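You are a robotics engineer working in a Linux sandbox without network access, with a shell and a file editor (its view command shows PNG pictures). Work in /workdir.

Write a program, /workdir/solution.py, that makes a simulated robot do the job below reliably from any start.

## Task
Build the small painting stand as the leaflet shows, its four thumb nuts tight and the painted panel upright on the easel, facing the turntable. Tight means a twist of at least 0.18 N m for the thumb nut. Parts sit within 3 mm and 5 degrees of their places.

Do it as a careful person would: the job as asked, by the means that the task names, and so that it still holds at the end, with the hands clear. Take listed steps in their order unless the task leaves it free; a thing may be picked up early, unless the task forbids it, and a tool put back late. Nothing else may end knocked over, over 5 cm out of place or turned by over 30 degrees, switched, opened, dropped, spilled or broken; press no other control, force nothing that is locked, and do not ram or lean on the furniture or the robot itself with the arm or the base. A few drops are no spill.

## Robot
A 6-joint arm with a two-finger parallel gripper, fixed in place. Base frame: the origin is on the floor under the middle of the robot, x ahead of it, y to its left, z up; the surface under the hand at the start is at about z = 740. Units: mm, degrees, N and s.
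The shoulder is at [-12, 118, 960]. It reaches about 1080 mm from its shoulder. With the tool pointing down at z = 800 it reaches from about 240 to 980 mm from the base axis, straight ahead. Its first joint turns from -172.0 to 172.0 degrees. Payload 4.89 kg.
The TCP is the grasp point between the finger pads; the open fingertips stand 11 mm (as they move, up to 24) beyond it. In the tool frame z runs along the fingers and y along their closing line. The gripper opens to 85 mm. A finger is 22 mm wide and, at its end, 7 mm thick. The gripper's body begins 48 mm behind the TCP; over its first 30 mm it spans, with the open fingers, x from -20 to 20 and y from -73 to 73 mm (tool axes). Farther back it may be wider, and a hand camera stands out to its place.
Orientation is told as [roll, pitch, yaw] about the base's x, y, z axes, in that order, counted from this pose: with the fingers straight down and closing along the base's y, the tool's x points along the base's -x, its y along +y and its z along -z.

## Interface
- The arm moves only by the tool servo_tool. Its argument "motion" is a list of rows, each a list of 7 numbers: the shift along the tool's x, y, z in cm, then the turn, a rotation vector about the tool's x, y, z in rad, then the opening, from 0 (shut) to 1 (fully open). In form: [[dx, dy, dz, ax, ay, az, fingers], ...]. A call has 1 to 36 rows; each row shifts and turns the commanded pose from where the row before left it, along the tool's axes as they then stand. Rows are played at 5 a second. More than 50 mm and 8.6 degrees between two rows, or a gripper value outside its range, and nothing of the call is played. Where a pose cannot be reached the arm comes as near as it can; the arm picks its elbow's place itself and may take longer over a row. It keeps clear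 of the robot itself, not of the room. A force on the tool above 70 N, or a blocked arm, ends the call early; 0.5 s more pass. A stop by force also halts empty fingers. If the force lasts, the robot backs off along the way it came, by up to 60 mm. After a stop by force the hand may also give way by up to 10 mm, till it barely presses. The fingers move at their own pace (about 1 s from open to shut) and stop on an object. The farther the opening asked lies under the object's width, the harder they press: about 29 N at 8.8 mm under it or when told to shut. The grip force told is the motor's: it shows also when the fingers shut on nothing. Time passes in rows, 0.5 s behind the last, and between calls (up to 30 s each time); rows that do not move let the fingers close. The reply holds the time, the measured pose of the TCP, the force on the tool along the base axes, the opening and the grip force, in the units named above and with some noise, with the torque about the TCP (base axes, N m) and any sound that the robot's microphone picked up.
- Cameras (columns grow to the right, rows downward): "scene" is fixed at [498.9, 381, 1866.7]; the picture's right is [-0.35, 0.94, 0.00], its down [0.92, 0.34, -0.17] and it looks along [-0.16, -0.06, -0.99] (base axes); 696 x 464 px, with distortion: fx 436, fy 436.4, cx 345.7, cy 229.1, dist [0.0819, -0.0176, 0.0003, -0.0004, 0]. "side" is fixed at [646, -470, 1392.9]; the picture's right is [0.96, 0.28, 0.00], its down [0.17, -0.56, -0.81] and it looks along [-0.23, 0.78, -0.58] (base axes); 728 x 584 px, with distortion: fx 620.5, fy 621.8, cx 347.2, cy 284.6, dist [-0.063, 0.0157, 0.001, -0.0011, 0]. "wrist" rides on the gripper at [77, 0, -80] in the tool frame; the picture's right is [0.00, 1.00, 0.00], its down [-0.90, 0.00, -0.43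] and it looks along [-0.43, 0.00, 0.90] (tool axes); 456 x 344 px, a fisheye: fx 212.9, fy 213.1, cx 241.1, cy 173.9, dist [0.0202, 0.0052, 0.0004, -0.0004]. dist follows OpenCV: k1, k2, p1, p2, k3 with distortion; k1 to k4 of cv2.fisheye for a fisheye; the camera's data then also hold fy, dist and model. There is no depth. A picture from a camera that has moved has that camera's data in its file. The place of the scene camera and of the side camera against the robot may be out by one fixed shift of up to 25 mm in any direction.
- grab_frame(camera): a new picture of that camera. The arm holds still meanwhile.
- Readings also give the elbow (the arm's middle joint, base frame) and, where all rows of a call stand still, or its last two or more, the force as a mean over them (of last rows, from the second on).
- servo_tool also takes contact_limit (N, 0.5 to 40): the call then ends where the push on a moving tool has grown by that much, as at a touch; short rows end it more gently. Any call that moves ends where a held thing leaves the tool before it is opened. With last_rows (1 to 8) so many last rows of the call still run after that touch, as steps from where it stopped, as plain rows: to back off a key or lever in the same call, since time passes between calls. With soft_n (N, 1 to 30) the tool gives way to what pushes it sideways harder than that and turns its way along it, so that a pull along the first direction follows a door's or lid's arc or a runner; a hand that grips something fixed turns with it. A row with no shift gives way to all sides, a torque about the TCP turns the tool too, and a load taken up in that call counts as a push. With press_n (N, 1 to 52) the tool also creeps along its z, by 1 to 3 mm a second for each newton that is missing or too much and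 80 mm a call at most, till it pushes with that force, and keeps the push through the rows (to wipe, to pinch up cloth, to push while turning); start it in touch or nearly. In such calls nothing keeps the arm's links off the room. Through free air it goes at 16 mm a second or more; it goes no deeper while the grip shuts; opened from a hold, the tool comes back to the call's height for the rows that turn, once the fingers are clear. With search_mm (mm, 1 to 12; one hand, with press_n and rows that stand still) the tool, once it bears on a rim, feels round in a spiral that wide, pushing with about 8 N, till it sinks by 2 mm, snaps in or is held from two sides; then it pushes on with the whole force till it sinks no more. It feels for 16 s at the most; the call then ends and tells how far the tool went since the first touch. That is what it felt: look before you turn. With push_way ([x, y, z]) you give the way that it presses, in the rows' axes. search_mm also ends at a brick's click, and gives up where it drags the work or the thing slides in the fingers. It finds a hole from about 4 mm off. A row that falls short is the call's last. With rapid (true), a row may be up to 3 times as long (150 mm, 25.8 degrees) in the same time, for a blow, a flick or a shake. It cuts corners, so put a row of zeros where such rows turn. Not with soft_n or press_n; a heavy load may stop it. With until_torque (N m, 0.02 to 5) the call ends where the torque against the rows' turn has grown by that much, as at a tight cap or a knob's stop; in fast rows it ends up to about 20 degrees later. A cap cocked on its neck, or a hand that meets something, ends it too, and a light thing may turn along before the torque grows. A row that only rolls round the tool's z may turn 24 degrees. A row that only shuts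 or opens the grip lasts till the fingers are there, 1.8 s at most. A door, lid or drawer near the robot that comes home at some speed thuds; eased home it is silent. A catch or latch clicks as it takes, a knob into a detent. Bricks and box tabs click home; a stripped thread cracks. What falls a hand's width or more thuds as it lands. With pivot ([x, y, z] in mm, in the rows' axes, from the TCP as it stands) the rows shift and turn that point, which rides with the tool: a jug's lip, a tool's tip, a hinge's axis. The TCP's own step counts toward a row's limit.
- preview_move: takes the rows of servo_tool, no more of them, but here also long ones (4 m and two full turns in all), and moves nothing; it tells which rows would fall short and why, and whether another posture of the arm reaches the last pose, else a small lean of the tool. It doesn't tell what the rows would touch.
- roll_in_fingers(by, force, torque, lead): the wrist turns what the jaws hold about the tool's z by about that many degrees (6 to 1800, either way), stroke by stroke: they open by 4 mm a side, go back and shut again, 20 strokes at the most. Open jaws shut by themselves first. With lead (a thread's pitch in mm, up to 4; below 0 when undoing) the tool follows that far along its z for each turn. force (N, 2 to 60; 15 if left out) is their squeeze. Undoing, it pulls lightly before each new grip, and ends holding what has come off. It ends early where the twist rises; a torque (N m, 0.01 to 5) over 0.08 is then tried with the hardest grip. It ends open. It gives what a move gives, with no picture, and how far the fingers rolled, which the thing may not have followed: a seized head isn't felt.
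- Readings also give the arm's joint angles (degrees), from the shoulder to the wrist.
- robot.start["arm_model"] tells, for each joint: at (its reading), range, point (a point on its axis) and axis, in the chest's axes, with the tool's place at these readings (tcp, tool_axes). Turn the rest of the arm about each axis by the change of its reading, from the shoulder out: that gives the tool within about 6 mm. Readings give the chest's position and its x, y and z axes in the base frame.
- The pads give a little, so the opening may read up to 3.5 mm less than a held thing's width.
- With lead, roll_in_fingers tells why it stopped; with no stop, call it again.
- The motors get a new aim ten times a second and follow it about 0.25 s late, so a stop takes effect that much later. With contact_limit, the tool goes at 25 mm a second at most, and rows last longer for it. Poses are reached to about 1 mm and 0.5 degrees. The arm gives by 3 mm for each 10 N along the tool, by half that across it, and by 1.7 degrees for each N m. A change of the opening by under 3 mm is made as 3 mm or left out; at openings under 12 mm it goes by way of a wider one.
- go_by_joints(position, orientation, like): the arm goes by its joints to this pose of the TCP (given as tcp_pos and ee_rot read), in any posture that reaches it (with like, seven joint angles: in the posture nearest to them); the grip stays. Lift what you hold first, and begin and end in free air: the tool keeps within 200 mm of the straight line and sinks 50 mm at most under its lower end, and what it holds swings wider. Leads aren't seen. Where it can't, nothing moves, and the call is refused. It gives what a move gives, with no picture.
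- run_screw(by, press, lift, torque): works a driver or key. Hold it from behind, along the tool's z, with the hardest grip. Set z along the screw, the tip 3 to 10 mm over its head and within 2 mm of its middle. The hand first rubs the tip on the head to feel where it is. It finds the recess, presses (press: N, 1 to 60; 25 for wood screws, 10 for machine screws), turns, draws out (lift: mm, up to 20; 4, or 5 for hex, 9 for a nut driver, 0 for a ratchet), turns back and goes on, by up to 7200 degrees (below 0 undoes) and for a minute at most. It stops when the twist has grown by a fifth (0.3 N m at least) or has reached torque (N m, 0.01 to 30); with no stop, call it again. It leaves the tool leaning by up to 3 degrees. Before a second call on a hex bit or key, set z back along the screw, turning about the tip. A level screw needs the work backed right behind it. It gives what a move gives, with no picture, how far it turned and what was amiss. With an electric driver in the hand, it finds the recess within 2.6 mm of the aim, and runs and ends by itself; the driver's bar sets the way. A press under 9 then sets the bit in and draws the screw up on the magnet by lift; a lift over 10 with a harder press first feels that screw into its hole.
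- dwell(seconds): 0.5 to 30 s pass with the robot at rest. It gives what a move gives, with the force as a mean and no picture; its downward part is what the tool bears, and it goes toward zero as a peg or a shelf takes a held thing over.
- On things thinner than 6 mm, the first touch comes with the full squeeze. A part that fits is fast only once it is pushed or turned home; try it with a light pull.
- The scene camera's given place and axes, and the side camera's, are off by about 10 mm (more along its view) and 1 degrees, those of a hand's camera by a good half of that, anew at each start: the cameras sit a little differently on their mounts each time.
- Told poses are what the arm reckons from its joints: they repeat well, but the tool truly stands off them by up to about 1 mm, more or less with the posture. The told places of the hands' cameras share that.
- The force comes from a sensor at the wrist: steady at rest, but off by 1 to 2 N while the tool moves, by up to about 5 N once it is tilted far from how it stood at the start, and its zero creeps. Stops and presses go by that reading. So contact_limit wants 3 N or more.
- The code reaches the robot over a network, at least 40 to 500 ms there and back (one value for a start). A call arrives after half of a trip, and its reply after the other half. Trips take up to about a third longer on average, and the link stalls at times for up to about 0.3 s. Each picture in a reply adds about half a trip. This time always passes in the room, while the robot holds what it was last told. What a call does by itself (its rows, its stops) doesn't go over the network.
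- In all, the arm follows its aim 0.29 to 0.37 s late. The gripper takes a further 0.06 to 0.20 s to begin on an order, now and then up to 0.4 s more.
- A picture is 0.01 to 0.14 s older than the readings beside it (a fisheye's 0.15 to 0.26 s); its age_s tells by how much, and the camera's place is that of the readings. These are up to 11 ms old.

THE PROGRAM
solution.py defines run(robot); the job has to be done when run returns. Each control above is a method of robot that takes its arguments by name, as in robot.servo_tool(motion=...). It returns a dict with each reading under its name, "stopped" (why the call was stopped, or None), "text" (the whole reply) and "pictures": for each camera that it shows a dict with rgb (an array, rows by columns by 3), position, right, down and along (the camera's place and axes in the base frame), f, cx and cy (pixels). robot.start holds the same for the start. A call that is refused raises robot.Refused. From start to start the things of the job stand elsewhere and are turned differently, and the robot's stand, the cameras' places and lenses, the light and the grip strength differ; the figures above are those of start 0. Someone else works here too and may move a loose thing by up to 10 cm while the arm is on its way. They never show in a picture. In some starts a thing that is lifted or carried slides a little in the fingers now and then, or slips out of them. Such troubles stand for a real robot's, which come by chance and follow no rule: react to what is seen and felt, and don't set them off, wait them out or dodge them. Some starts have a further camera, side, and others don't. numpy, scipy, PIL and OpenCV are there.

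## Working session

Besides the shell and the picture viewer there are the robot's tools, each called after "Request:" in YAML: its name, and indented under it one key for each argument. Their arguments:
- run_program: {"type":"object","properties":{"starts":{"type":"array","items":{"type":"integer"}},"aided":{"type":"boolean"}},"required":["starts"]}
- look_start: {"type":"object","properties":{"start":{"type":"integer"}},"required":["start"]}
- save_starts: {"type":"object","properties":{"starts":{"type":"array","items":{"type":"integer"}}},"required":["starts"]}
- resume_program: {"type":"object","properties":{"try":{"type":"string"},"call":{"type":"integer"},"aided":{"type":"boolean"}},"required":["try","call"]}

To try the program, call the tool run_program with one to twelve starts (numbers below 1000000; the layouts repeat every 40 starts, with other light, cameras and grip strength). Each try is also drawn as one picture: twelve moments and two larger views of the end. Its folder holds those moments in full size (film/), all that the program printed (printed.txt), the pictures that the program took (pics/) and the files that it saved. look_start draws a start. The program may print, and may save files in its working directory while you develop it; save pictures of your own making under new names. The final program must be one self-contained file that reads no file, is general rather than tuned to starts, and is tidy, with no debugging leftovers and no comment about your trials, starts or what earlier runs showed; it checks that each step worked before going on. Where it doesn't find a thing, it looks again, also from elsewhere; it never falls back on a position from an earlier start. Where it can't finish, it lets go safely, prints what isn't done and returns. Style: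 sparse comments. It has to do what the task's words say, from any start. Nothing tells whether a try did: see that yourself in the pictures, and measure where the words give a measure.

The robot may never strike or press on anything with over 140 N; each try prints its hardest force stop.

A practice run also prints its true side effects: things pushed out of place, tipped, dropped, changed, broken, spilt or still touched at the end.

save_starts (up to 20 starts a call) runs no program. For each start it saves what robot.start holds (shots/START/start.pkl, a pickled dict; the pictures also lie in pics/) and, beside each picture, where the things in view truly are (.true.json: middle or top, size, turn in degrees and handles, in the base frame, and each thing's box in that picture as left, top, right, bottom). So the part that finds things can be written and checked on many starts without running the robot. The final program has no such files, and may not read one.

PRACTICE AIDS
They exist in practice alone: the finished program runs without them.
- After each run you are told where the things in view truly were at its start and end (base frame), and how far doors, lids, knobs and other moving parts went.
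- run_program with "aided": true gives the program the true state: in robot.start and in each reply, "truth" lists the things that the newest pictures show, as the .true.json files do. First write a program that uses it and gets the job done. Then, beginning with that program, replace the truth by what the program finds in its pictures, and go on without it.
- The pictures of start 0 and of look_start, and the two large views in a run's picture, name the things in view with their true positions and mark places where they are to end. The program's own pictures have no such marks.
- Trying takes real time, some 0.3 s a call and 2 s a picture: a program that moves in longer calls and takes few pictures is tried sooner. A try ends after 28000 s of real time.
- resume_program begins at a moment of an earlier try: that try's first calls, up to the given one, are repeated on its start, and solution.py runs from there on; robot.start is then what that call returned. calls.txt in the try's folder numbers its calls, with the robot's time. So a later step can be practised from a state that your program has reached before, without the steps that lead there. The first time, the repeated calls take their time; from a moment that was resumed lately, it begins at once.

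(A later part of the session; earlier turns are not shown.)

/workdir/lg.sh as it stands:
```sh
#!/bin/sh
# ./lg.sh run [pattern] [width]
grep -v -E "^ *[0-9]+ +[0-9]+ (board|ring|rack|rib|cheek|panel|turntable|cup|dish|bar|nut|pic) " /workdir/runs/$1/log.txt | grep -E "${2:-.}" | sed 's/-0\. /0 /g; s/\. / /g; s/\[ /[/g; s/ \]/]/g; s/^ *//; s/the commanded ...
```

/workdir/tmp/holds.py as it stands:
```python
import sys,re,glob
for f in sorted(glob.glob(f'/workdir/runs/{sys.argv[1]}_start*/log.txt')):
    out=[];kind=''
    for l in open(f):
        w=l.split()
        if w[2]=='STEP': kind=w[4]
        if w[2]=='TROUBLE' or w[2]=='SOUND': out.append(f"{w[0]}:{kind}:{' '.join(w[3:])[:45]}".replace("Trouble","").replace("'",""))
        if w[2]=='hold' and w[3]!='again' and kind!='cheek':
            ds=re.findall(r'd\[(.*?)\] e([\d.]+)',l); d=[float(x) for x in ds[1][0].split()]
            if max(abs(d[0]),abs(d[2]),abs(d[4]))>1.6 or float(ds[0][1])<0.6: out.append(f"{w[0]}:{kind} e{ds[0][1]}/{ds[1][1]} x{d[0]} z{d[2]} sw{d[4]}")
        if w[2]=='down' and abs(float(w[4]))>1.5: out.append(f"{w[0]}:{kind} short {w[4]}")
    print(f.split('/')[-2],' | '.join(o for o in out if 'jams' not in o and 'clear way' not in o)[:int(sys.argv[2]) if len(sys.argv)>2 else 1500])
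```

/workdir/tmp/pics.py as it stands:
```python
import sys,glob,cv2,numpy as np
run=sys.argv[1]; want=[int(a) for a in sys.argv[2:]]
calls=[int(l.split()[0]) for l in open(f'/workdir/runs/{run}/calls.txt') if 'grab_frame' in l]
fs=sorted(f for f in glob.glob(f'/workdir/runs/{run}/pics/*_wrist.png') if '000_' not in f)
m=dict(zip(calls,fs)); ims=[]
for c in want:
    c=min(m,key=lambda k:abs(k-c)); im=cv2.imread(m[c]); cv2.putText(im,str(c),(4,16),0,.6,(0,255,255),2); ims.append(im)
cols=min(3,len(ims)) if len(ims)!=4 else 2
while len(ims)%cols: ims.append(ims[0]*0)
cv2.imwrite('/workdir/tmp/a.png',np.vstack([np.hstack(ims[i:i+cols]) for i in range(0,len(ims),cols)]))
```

```bash
cd /workdir; cp solution.py tmp/sol_025.py; python3 tmp/holds.py 025 900; ./lg.sh 025_start40 "" 220 | sed -n '/STEP 9/,$p' | head -40
```

```text
025_start40 52:rib short 7.42 | 104:deck:Slipped(it slipped out of the fingers) | 194:nut e0.88/0.90 x-0.8 z-3.0 sw-0.1 | 523:cheek:Slipped(it slipped out of the fingers) | 534:cheek:(it is no longer where it was) | 556:cheek:(the grip missed it) | 569:cheek:(the fingers met something) | 603:cheek:(there is no room to grip the cheek)
025_start41 90:rib:(there is no room to grip the rib) | 129:rib:(there is no room to grip the rib) | 135:rib:(there is no room to grip the rib) | 141:rib:(there is no room to grip the rib) | 179:rib:(there is no room to grip the rib)
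025_start42 99:deck e0.96/0.96 x-0.4 z-8.1 sw-0.0 | 110:ring:(there is no room to grip the ring) | 116:ring:(there is no room to grip the ring) | 122:ring:(there is no room to grip the ring) | 128:ring:(there is no room to grip the ring) | 134:ring:(there is no room to grip the ring)
025_start43 52:rib short 4.25 | 103:deck e0.92/0.95 x-0.1 z-8.6 sw-0.1 | 556:bar short -3.48 | 564:bar:(there is no room to grip the bar) | 606:bar short -3.95 | 626:cup e0.78/0.78 x-0.2 z-4.5 sw-0.1 | 672:dish e0.70/0.71 x-0.7 z-3.3 sw0.0 | 695:turntable e0.96/0.95 x-1.3 z-3.2 sw0.0
025_start44 121:ring e0.75/0.75 x0.5 z-3.8 sw0.0 | 167:nut e0.99/1.00 x-0.5 z-3.2 sw-0.1 | 190:nut e0.98/1.00 x-1.4 z-2.7 sw-0.1 | 192:nut short 1.54 | 213:nut e0.98/0.99 x-0.9 z-2.8 sw-0.1 | 553:bar short -3.02 | 572:bar:Slipped(it slipped out of the fingers) | 586:bar:(the fingers met something) | 628:bar e0.72/0.93 x-0.3 z1.7 sw1.2 | 630:bar short 7.06 | 634:bar:(it cannot be set down) | 637:bar e0.84/0.98 x0.9 z0.2 sw1.8 | 661:bar short 6.78 | 682:bar e0.76/0.94 x-2.5 z0.3 sw0.5 | 684:bar short -3.84 | 749:turntable:Slipped(it slipped out of the fingers)
025_start45 106:deck e0.89/0.90 x-0.4 z-4.1 sw-0.0 | 129:ring e0.97/0.98 x-0.6 z-2.4 sw1.3 | 131:ring short -3.29 | 599:bar:(there is no room to grip the bar) | 617:bar e0.97/0.97 x-0.6 z-1.9 sw0.8 | 640:bar e0.99/0.99 x-1.2 z-3.3 sw2.0 | 642:bar short -3.37
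025_start46 148:nut e0.80/0.80 x-0.5 z-2.7 sw-0.0 | 799:bar e0.90/0.91 x-0.2 z-2.0 sw1.9 | 844:bar e0.78/0.91 x-0.4 z-3.4 sw2.5 | 846:bar short -2.71
025_start47 54:rib short 2.07 | 150:nut e0.90/0.90 x-1.1 z-3.7 sw-0.1 | 173:nut e0.95/0.96 x-1.4 z-3.4 sw-0.1 | 219:nut e0.95/0.97 x-1.5 z-3.1 sw-0.1 | 577:bar e0.92/0.95 x0.6 z1.0 sw-2.3 | 579:bar short 4.46 | 621:dish:Slipped(it slipped out of the fingers) | 641:dish e0.83/0.86 x-0.7 z-3.2 sw0.0 | 686:panel:Slipped(it slipped out of the fingers) | 698:panel:(there is no room to grip the panel) | 704:panel:(there is no room to grip the panel) | 710:panel:(there is no room to grip the panel) | 716:panel:(there is no room to grip the panel)
025_start48 150:nut e0.89/0.90 x-0.9 z-3.0 sw-0.1 | 152:nut short 6.84 | 181:nut e0.91/0.91 x-0.5 z-3.5 sw-0.1 | 534:bar e0.94/0.97 x-0.7 z-2.9 sw1.5 | 536:bar short -4.15
025_start49 52:rib short 3.57 | 97:deck e0.96/0.97 x-0.1 z-8.1 sw-0.1 | 143:nut e0.93/0.93 x-0.4 z-3.5 sw-0.1 | 214:nut short 5.98 | 580:bar e0.94/0.95 x-0.6 z-1.9 sw0.8 | 626:dish e0.83/0.82 x-0.7 z-3.9 sw-0.0 | 674:panel short -1.51
025_start50 96:deck e0.90/0.90 x-0.0 z-4.2 sw0.0 | 165:nut e0.98/0.99 x-0.7 z-3.1 sw-0.1 | 211:nut e0.97/0.98 x-0.9 z-3.2 sw-0.1 | 544:bar short -3.33 | 568:bar short -3.74 | 588:cup e0.79/0.83 x0.2 z-4.7 sw-0.1
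025_start51 50:rib:Slipped(it slipped out of the fingers) | 94:rib short 2.57 | 146:ring e0.50/0.52 x0.2 z0.2 sw0.9 | 171:nut short 6.27 | 239:nut e0.89/0.90 x-1.0 z-2.7 sw-0.1 | 504:cheek short 17.28 | 552:bar short -4.30 | 596:bar short -4.72 | 662:turntable e0.95/0.97 x-0.6 z-3.5 sw0.0 | 664:turntable short -1.62
506  1162 STEP 9 cheek cpu 91.76
512  1179 inspect cheek <[600.5 108.1 758.5 0.1 0 -35.9] d[0.8 0.1 0.8 0.1 0 -0.2] e0.79 c0.62 s0.71 n345>
515  1184 pick <[600.4 108.1 758.5 0.1 0.1 -35.8] d[-0.1 0 0 0 0 0.1] e0.88 c0.79 s0.83 n162> 0.38 [0 9 118.2 180 0 90]
520  1193 grip 5.90 29.00 [-0.4 -0.7 0.5] [0.3 0.1 0 -0.2 0 0.1]
523  1198 TROUBLE Slipped('it slipped out of the fingers')
531  1218 inspect cheek <[567.4 131.1 758.5 -0.2 0 -35.7] d[0 0 0 0 0 0.] e0.72 c0.57 s0.65 n354>
534  1223 pick <[567.6 131.4 758.4 -0.3 0 -35.9] d[0.2 0.3 0 0 0 -0.2] e0.45 c0.32 s0.39 n182> 9.53 [17.6 6.7 82 172.9 29.8 -3.5]
534  1223 TROUBLE Trouble('it is no longer where it was')
542  1245 inspect cheek <[568.9 152 765.5 1.3 -1.7 -16.1] d[-0.8 -0.2 -1.9 0.3 -1 -0.3] e0.19 c0.04 s0.12 n286>
546  1253 inspect cheek <[568.3 131.3 758.4 0.1 -0.2 -35.7] d[0.6 0 -0.1 0.1 -0.3 0] e0.86 c0.60 s0.76 n364>
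549  1258 pick <[568.4 131.3 758.5 0.1 -0.1 -35.6] d[0.1 0 0.1 0 0 0.1] e0.82 c0.72 s0.77 n162> 0.39 [0 9 118.2 180 0 90]
554  1271 grip 18.30 30.00 [2.2 -2.2 0.9] [-1 1.1 -1.3 -0.9 -0.1 0]
556  1274 TROUBLE Trouble('the grip missed it')
563  1286 inspect cheek <[565.3 133.2 758.4 -0.1 -1 -36.6] d[0 0 0 0 0 -0.] e0.81 c0.65 s0.73 n351>
566  1294 pick <[565.2 133.4 758.5 -0.1 -1 -36.4] d[-0.1 0.2 0 0.1 0 0.2] e0.76 c0.70 s0.73 n162> 0.64 [0 7 103.2 180 0 90]
568  1298 touch [-1.2 1.1 -10.8 -0.2 0.1 0.1] [0.2 -1.4 -0.6]
569  1300 TROUBLE Trouble('the fingers met something')
577  1318 inspect cheek <[562.8 135.3 760.1 0.2 -1.3 -33.1] d[-0.4 0.2 -0.2 0.3 0.7 1.1] e0.38 c0.32 s0.35 n356>
579  1324 inspect cheek <[564.1 133.9 759 -0.1 -6.6 -36.2] d[0 0 0 -0.1 -0.1 -0.1] e0.56 c0.45 s0.51 n527>
581  1330 inspect cheek <[564 133.6 759.1 -0.1 -6.6 -36.2] d[-0.1 -0.3 0.1 0 -0.1 0] e0.61 c0.49 s0.55 n712>
597  1354 candidate cheek <[1068.5 53.4 747.4 63 89.3 -149.6] d[8.1 3.2 4.5 -0.4 0.6 -0.7] e0.37 c0.40 s0.37 n120>
603  1375 inspect cheek <[1068.9 51.8 747.9 -56.4 90 78.4] d[0.4 -0.1 -1.4 0 0 -0.2] e0.74 c0.59 s0.65 n59>
603  1375 TROUBLE Trouble('there is no room to grip the cheek')
```

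```bash
cd /workdir && ./lg.sh 025_start41 "" 220 | head -32; grep -E "^ *[0-9]+ +[0-9]+ (cheek|rib|panel|rack)" runs/025_start41/log.txt | cut -c1-150
```

```text
35   105 fix [-1.1 -0.4 -5.7 -0.1 0.1 -0.2] [347.8 407 750.9 0 0 131.7]
35   105 fix [-2.2 -0.9 -5.9 -0.2 0.2 -0.2] [347.8 406.7 751.1 0 0 131.6]
35   105 STEP 0 rib cpu 47.78
39   118 inspect rib <[203.9 736.1 762 3.6 -4.7 140.2] d[1.1 -1.7 3.1 0.7 5.8 3.1] e0.21 c0.00 s0.11 n285>
43   130 inspect rib <[312.5 670 760.1 0 0 -143.4] d[0.3 0.1 0.6 0 0 -0.1] e0.45 c0.41 s0.43 n218>
47   149 inspect rib <[460.6 793.9 744.1 -0.2 -80.5 44.1] d[1 -0.7 -2.1 -5.4 5.5 0] e0.60 c0.32 s0.44 n203>
51   160 inspect rib <[465.4 799.3 744.4 0.2 -83.7 42.5] d[-0.3 -0.1 -1 -4.3 4.7 0] e0.50 c0.18 s0.32 n316>
67   189 candidate rib <[282.6 339.5 740.1 0.9 0.8 -137.8] d[-2.1 1.2 -16 -0.2 -1.2 2.2] e0.89 c0.78 s0.84 n264>
71   212 inspect rib <[293.1 348.7 748.7 104.8 -90 -63.2] d[-1.3 1.2 -1.5 0 0 -0.1] e0.45 c0.35 s0.38 n255>
74   223 inspect rib <[280.3 364.2 753.1 147.8 84.3 9.8] d[0.4 0.3 4.1 0.7 -5.5 0.4] e0.34 c0.31 s0.30 n369>
76   237 inspect rib <[280.1 364 747.8 -98.8 90 122.8] d[0 0 -0.2 0 0 0] e0.54 c0.43 s0.46 n485>
76   237 candidate rib <[619.9 168.2 736 0 -2.5 -47.4] d[-2.4 0.3 -9 -1.8 -1.7 2.6] e0.57 c0.47 s0.52 n245>
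80   255 inspect rib <[475.2 238 757 0 0 135] d[0.1 -0.3 -0.3 0 0 0] e0.86 c0.59 s0.72 n301>
84   266 inspect rib <[479.8 233.6 758.1 -0.1 14.2 135] d[2.3 -2.4 0.1 -9 -8.9 -0.1] e0.73 c0.38 s0.55 n302>
86   279 inspect rib <[478.1 235.6 758.2 0 8.6 135] d[-1 1.2 -0.5 4.3 4.4 0] e0.52 c0.35 s0.43 n457>
86   279 candidate rib <[574.8 129.8 735.4 0.1 -2.2 132.5] d[-1.9 3.7 -9.6 1.5 1.6 -2.5] e0.64 c0.40 s0.52 n276>
90   293 inspect rib <[593.1 108 752 32.2 82.6 161.4] d[1.3 3.6 3.7 2.9 6.6 -2.9] e0.73 c0.70 s0.70 n72>
90   293 TROUBLE Trouble('there is no room to grip the rib')
96   317 inspect rib <[555.7 -51.7 742.5 -38.1 80.8 10.9] d[2.4 0 1 1.1 -8.6 4] e0.45 c0.36 s0.39 n90>
100   327 inspect rib <[554.5 -54.4 741.9 -98.6 90 -53.7] d[-0.3 0 -1 0 0 -0.1] e0.40 c0.31 s0.33 n317>
102   335 inspect rib <[591.9 110.9 752.7 -5.4 -74.8 -42.8] d[-1.7 0.5 7.2 11 10.2 -0.4] e0.56 c0.37 s0.45 n121>
121   367 candidate rib <[270.9 349 735.7 -4 -0.7 44.1] d[0.8 -3.9 -20.5 -2.5 -3.2 4.1] e0.88 c0.78 s0.83 n257>
125   392 inspect rib <[293 347.9 749.6 130.5 90 -8.1] d[0.5 -0.3 -0.3 0 0 0.2] e0.47 c0.35 s0.39 n261>
127   402 inspect rib <[262.6 345.9 754.1 -179.8 70 -138.2] d[-1 -0.7 -3 -12.5 14 -0.1] e0.59 c0.44 s0.48 n259>
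129   411 inspect rib <[265.9 347.6 748.4 -179.5 74.2 -138] d[-0.2 0.5 0.9 2.5 -2.9 0] e0.77 c0.68 s0.70 n146>
129   411 TROUBLE Trouble('there is no room to grip the rib')
135   427 inspect rib <[267.9 345.4 747.6 -179.9 75.6 -138.3] d[0.3 -0.4 0.3 0.9 -1 0] e0.90 c0.69 s0.77 n64>
135   427 TROUBLE Trouble('there is no room to grip the rib')
141   443 inspect rib <[264.8 350.4 746.9 -178.2 79.7 -136.8] d[-3.1 3.5 1.1 2.7 -3 0.1] e0.88 c0.81 s0.82 n58>
141   443 TROUBLE Trouble('there is no room to grip the rib')
147   459 inspect rib <[264.4 350.2 748.1 -92.9 90 -51.4] d[0.1 0 -0.3 0 0 0.3] e0.36 c0.31 s0.32 n202>
149   465 inspect rib <[280.2 364.1 748.1 -92.6 -90 134.1] d[0 0 -0.1 0 0 0] e0.48 c0.42 s0.43 n410>
 28    55 rack <[111.6 714.1 758. 0. 0. -41.1] d[ 18.5 -10.6 0. 0. -0. -6.1] e0.11 c0.14 s0.62 n1088>
 28    55 rib <[202.5 734.8 758.3 0.3 0.1 137.4] d[-2.9 4.5 0.3 -0.3 0.1 -1.4] e0.12 c0.00 s0.06 n478>
 28    55 rib <[174.7 758.7 756.9 -0.7 0.6 137. ] d[-0.8 2. -1.1 0.1 -0.9 -1.9] e0.27 c-0.02 s0.12 n331>
 28    55 cheek <[139.9 780.7 758.3 -0.5 0.2 138.8] d[-1.8 2. 0.3 0.2 -0.5 -0.1] e0.14 c-0.01 s0.06 n519>
 28    55 cheek <[111.2 809.2 757.7 -1.4 -0. 139.7] d[-0.7 3.4 -0.4 1.1 -0.9 0.8] e0.23 c-0.03 s0.10 n460>
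 28    55 panel <[ 33.9 620.1 746. -0.8 1.2 140.7] d[ 0.4 -1.8 1. -0.2 -1.4 1.8] e0.05 c-0.03 s0.01 n644>
```

```bash
cd /workdir && grep -E "^ *[0-9]+ +[0-9]+ (rack|board|ring) " runs/025_start*/log.txt | sed 's/runs.025_//; s/.log.txt:/ /; s/d\[.*\] e/e/' | awk '{printf "%s%s", $0, (NR%3?" | ":"\n")}' | sed 's/  */ /g; s/ start[0-9]* [0-9]* [0-9]*//g; s/ -\?0\. -\?0\.//g' | cut -c1-260; python3 tmp/pics.py 025_start41 4 6 8 10 12 14 16 18 20
```

```text
start40 28 51 board <[134.2 626.9 752.2 -45.2] e0.43 c0.37 s1.08 n716> | ring <[727.9 139. 759.8 -45.4] e0.97 c0.86 s1.67 n1327> | rack <[590.3 197.2 758.2 -35.8] e0.62 c0.34 s0.94 n1318>
start41 28 55 board <[ 89.3 743.2 752. 137.6] e0.39 c0.34 s0.80 n696> | ring <[605.7 139.7 759.7 -47.3] e0.94 c0.53 s1.24 n1248> | rack <[111.6 714.1 758. -41.1] e0.11 c0.14 s0.62 n1088>
start42 28 53 board <[ 98.1 590.2 752. 135. ] e0.48 c0.40 s1.10 n626> | ring <[719.7 137.7 759.8 -38. ] e0.96 c0.86 s1.63 n1288> | rack <[541.1 134.4 758.3 -44.9] e0.74 c0.22 s1.01 n1447>
start43 28 55 board <[136.6 757.9 751.4 -44.3] e0.52 c0.39 s1.23 n706> | ring <[575.1 117.1 759.2 -37.4] e0.96 c0.82 s1.69 n1237> | rack <[482.8 237. 757.8 -48.1] e0.62 c0.27 s0.88 n1325>
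start44 28 52 board <[103.7 765.2 751.5 136. ] e0.49 c0.53 s1.12 n775> | ring <[740.7 312.8 759.7 0.1 0. -58.7] e0.98 c0.88 s1.69 n1189> | rack <[530.6 344.8 758. -37.1] e0.79 c0.26 s1.03 n1316>
start45 29 53 board <[179.4 702.2 751.7 135.3] e0.49 c0.34 s1.10 n637> | ring <[800.8 206.9 759.7 -51.3] e0.96 c0.83 s1.61 n1127> | rack <[647. 240.4 758. -45. ] e0.74 c0.26 s1.06 n1436>
start46 30 48 board <[ 37.9 755.9 752.1 137.1] e0.38 c0.56 s1.08 n624> | ring <[623.2 248.1 758.9 -45.7] e0.96 c0.89 s1.82 n1260> | rack <[485.9 297.1 758.2 -42.8] e0.65 c0.29 s0.91 n1304>
start47 30 56 board <[542.6 403.3 752.6 -91.9] e0.45 c0.46 s1.08 n675> | ring <[ 569.9 -372.6 760. -93.8] e0.87 c0.75 s1.63 n1416> | rack <[ 526.9 -229.7 758.5 -89.8] e0.73 c0.27 s1.04 n1235>
start48 29 45 board <[ 27.7 661.3 751.7 -44.9] e0.49 c0.42 s1.13 n691> | ring <[607.5 154.8 759.1 -43.3] e0.94 c0.81 s1.70 n1244> | rack <[464.4 186.7 757.8 -45.1] e0.76 c0.24 s1.02 n1448>
start49 28 47 board <[ 98.7 733.1 751.3 -44.9] e0.51 c0.37 s1.13 n646> | ring <[659.8 221.2 759.3 -42.3] e0.98 c0.70 s1.48 n1028> | rack <[552. 311.8 757.8 -41.6] e0.69 c0.30 s0.98 n1292>
start50 28 46 board <[208.2 707.1 752.1 139.1] e0.43 c0.53 s1.28 n741> | ring <[721.5 133.6 759.8 -45. ] e0.84 c0.74 s1.57 n1416> | rack <[612.2 204.6 758.4 -45. ] e0.80 c0.26 s1.06 n1399>
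start51 29 44 board <[134.1 698. 751.4 135. ] e0.40 c0.41 s1.10 n628> | ring <[713.5 189.1 759.1 -46.5] e0.76 c0.60 s1.44 n1330> | rack <[609.9 266.5 757. -43.7] e0.54 c0.32 s0.84 n1442>
```

View /workdir/tmp/a.png

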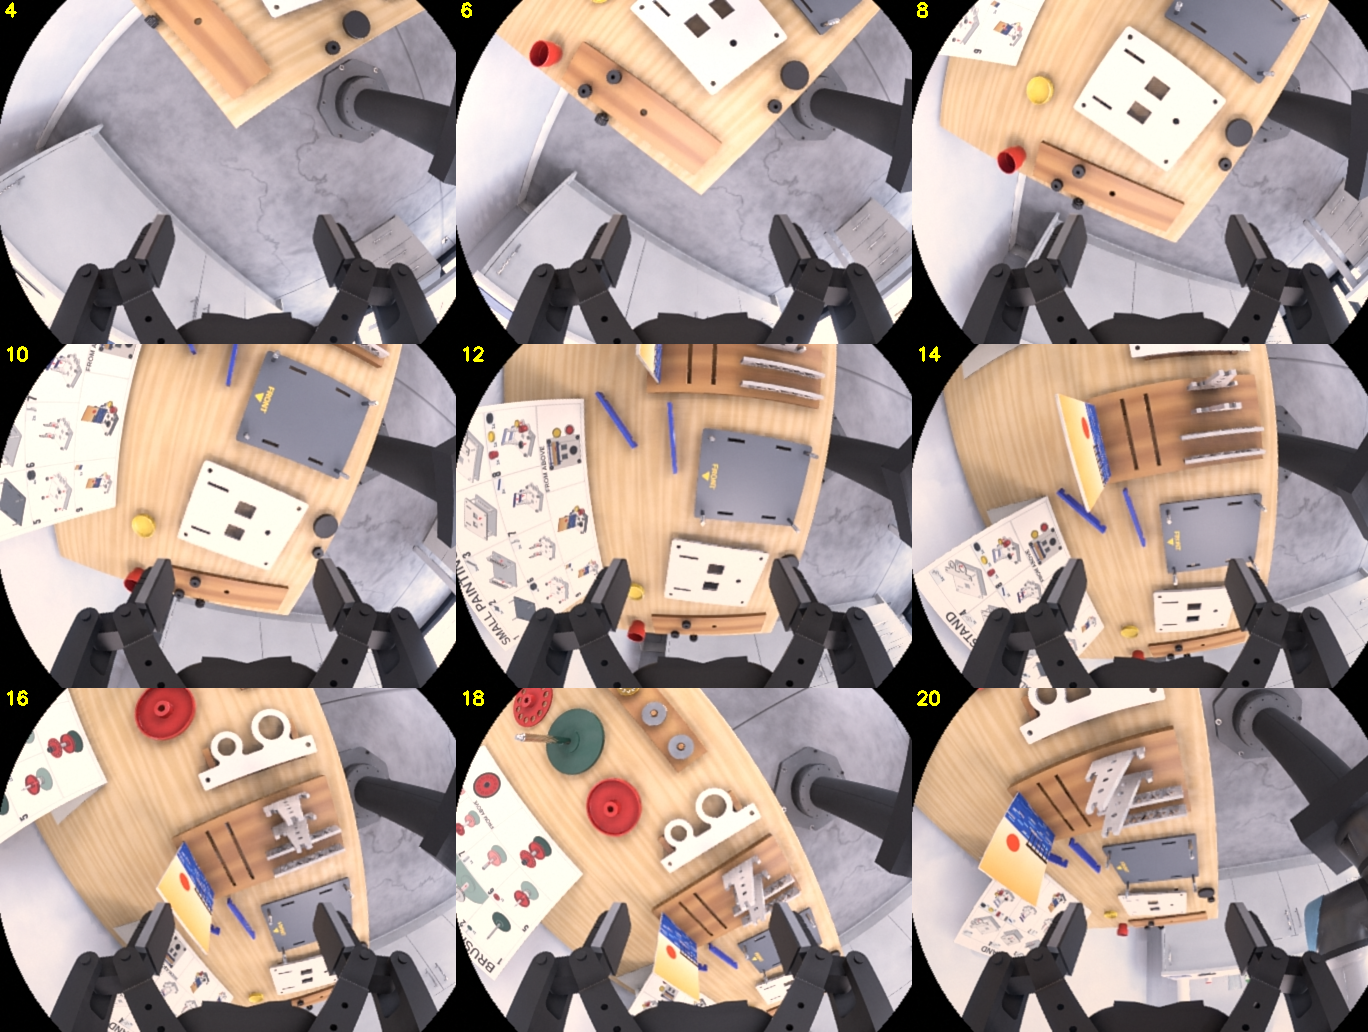

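```bash
cd /workdir && for s in 40 44 47 51; do grep -n -B2 -A1 "Slipped" runs/025_start$s/log.txt | grep -E "Slipped|SOUND|pic |grip" | cut -c1-130 | sed 's/  */ /g'; done; sed -n 519,527p runs/025_start40/calls.txt; python3 tmp/pics.py 025_start40 515 529 531 542 546 581
```

```text
78-103 250 grip 23.90 29.80 [-1. -1.7 2.8] [ 0.3 0.2 -0.1 0.1 -0.1 0.1]
79:104 252 TROUBLE Slipped('it slipped out of the fingers')
80-110 262 pic [316.7 558.2 917.5 180. 2.3 30.2]
211-520 1193 grip 5.90 29.00 [-0.4 -0.7 0.5] [ 0.3 0.1 -0. -0.2 -0. 0.1]
212:523 1198 TROUBLE Slipped('it slipped out of the fingers')
213-529 1209 pic [567.2 124.4 931.2 180. -11.5 89.8]
242-569 1312 grip 5.90 35.30 [ 0.4 -0.8 0.2] [-0.6 -0.3 -0.4 0.1 -0.1 -0.3]
243:572 1316 TROUBLE Slipped('it slipped out of the fingers')
244-578 1326 pic [528.8 660.1 861.8 179.9 2.4 -59.8]
340-746 1733 grip 52.40 35.20 [ 0.9 -0.6 0.5] [0. 0.3 0. 0. 0.2 0. ]
341:749 1738 TROUBLE Slipped('it slipped out of the fingers')
342-755 1748 pic [ 160.3 694.9 830.3 -179.8 2.6 -90.2]
277-620 1447 grip 50.30 38.90 [ 0. -0.1 2.5] [-0.3 0.4 -0.1 0.3 -0. -0. ]
278:621 1449 TROUBLE Slipped('it slipped out of the fingers')
279-627 1459 pic [ 664.1 413.4 842.5 -179.8 2.7 -149.8]
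315-683 1586 grip 4.10 35.80 [0.1 0.4 0. ] [ 0.1 0.2 0.1 0. -0. -0.1]
316:686 1591 TROUBLE Slipped('it slipped out of the fingers')
317-692 1601 pic [ 651.5 -188.7 999.9 -179.9 2.5 89.7]
43- 48 120 grip 6.10 40.70 [0. 0.6 0.5] [ 0.3 -0.2 0.2 -0.1 0.1 0.1]
44: 50 122 TROUBLE Slipped('it slipped out of the fingers')
45- 56 131 pic [ 523.3 215.1 888.1 -180. 2.7 -150.2]
519 1191.9 s servo_tool
520 1193.1 s servo_tool
521 1194.4 s servo_tool
522 1195.4 s servo_tool
523 1197.7 s servo_tool
524 1199.2 s servo_tool
525 1202.5 s servo_tool
526 1204.7 s go_by_joints
527 1206.8 s servo_tool
```

View /workdir/tmp/a.png

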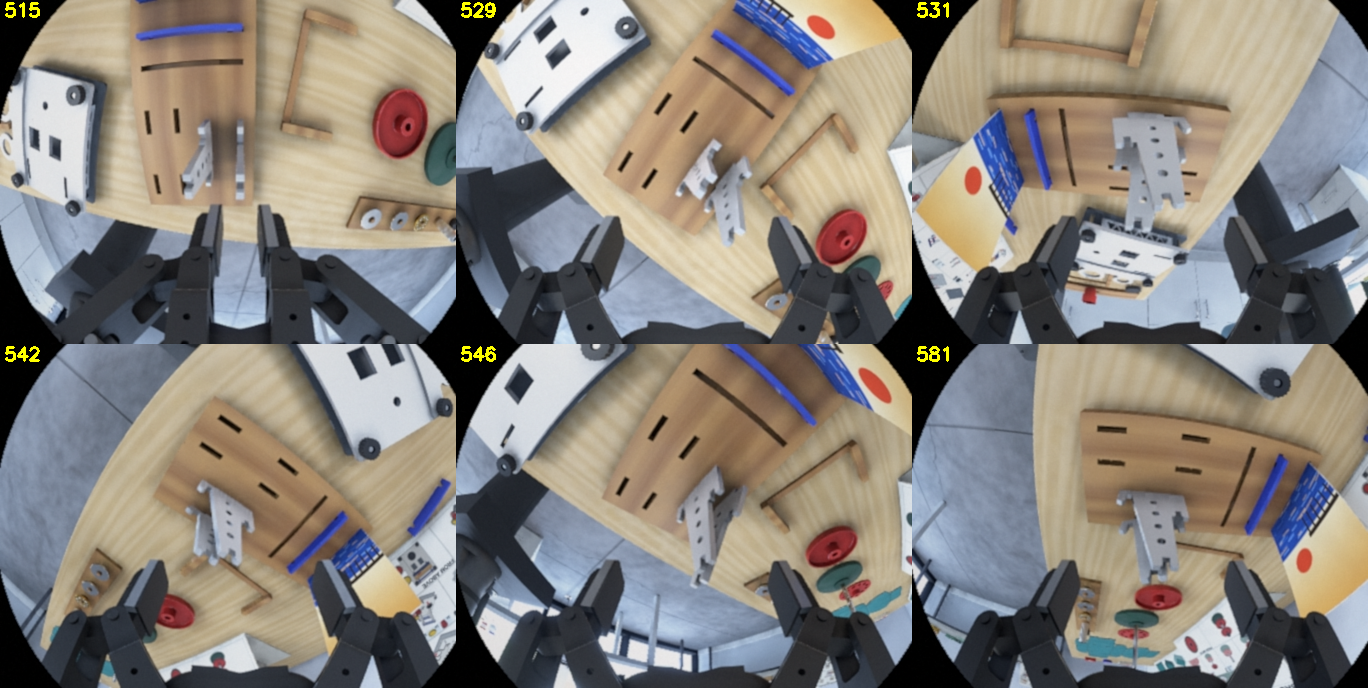

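```bash
cd /workdir && wc -l src/*.py && cat build.sh final.sh lg.sh
```

```text
  241 src/a_geom.py
   24 src/a_zdebug.py
   50 src/b_parts.py
   46 src/base0.py
   95 src/c_hand.py
   42 src/cam0.py
  246 src/d_vision.py
   71 src/e_scan.py
   60 src/f_room.py
  161 src/g_arm.py
  194 src/h_survey.py
  198 src/i_grips.py
   14 src/j_steps.py
  277 src/k_work.py
  278 src/m_job.py
 1997 total
#!/bin/sh
# ./build.sh [extra file]  -> solution.py
cd /workdir
cat src/[a-y]_*.py $1 > solution.py
python3 -m py_compile solution.py
#!/bin/sh
# the program without debugging lines -> $1 (default solution.py)
cd /workdir
cat src/[a-y]_*.py | grep -v '#D$' > ${1:-solution.py}
python3 -m py_compile ${1:-solution.py}
#!/bin/sh
# ./lg.sh run [pattern] [width]
grep -v -E "^ *[0-9]+ +[0-9]+ (board|ring|rack|rib|cheek|panel|turntable|cup|dish|bar|nut|pic) " /workdir/runs/$1/log.txt | grep -E "${2:-.}" | sed 's/-0\. /0 /g; s/\. / /g; s/\[ /[/g; s/ \]/]/g; s/^ *//; s/the commanded pose is now the measured one//; s/the tool went since the first touch//; s/ it sank and bears again, or is held from two sides/sank/' | cut -c1-${3:-260}
```

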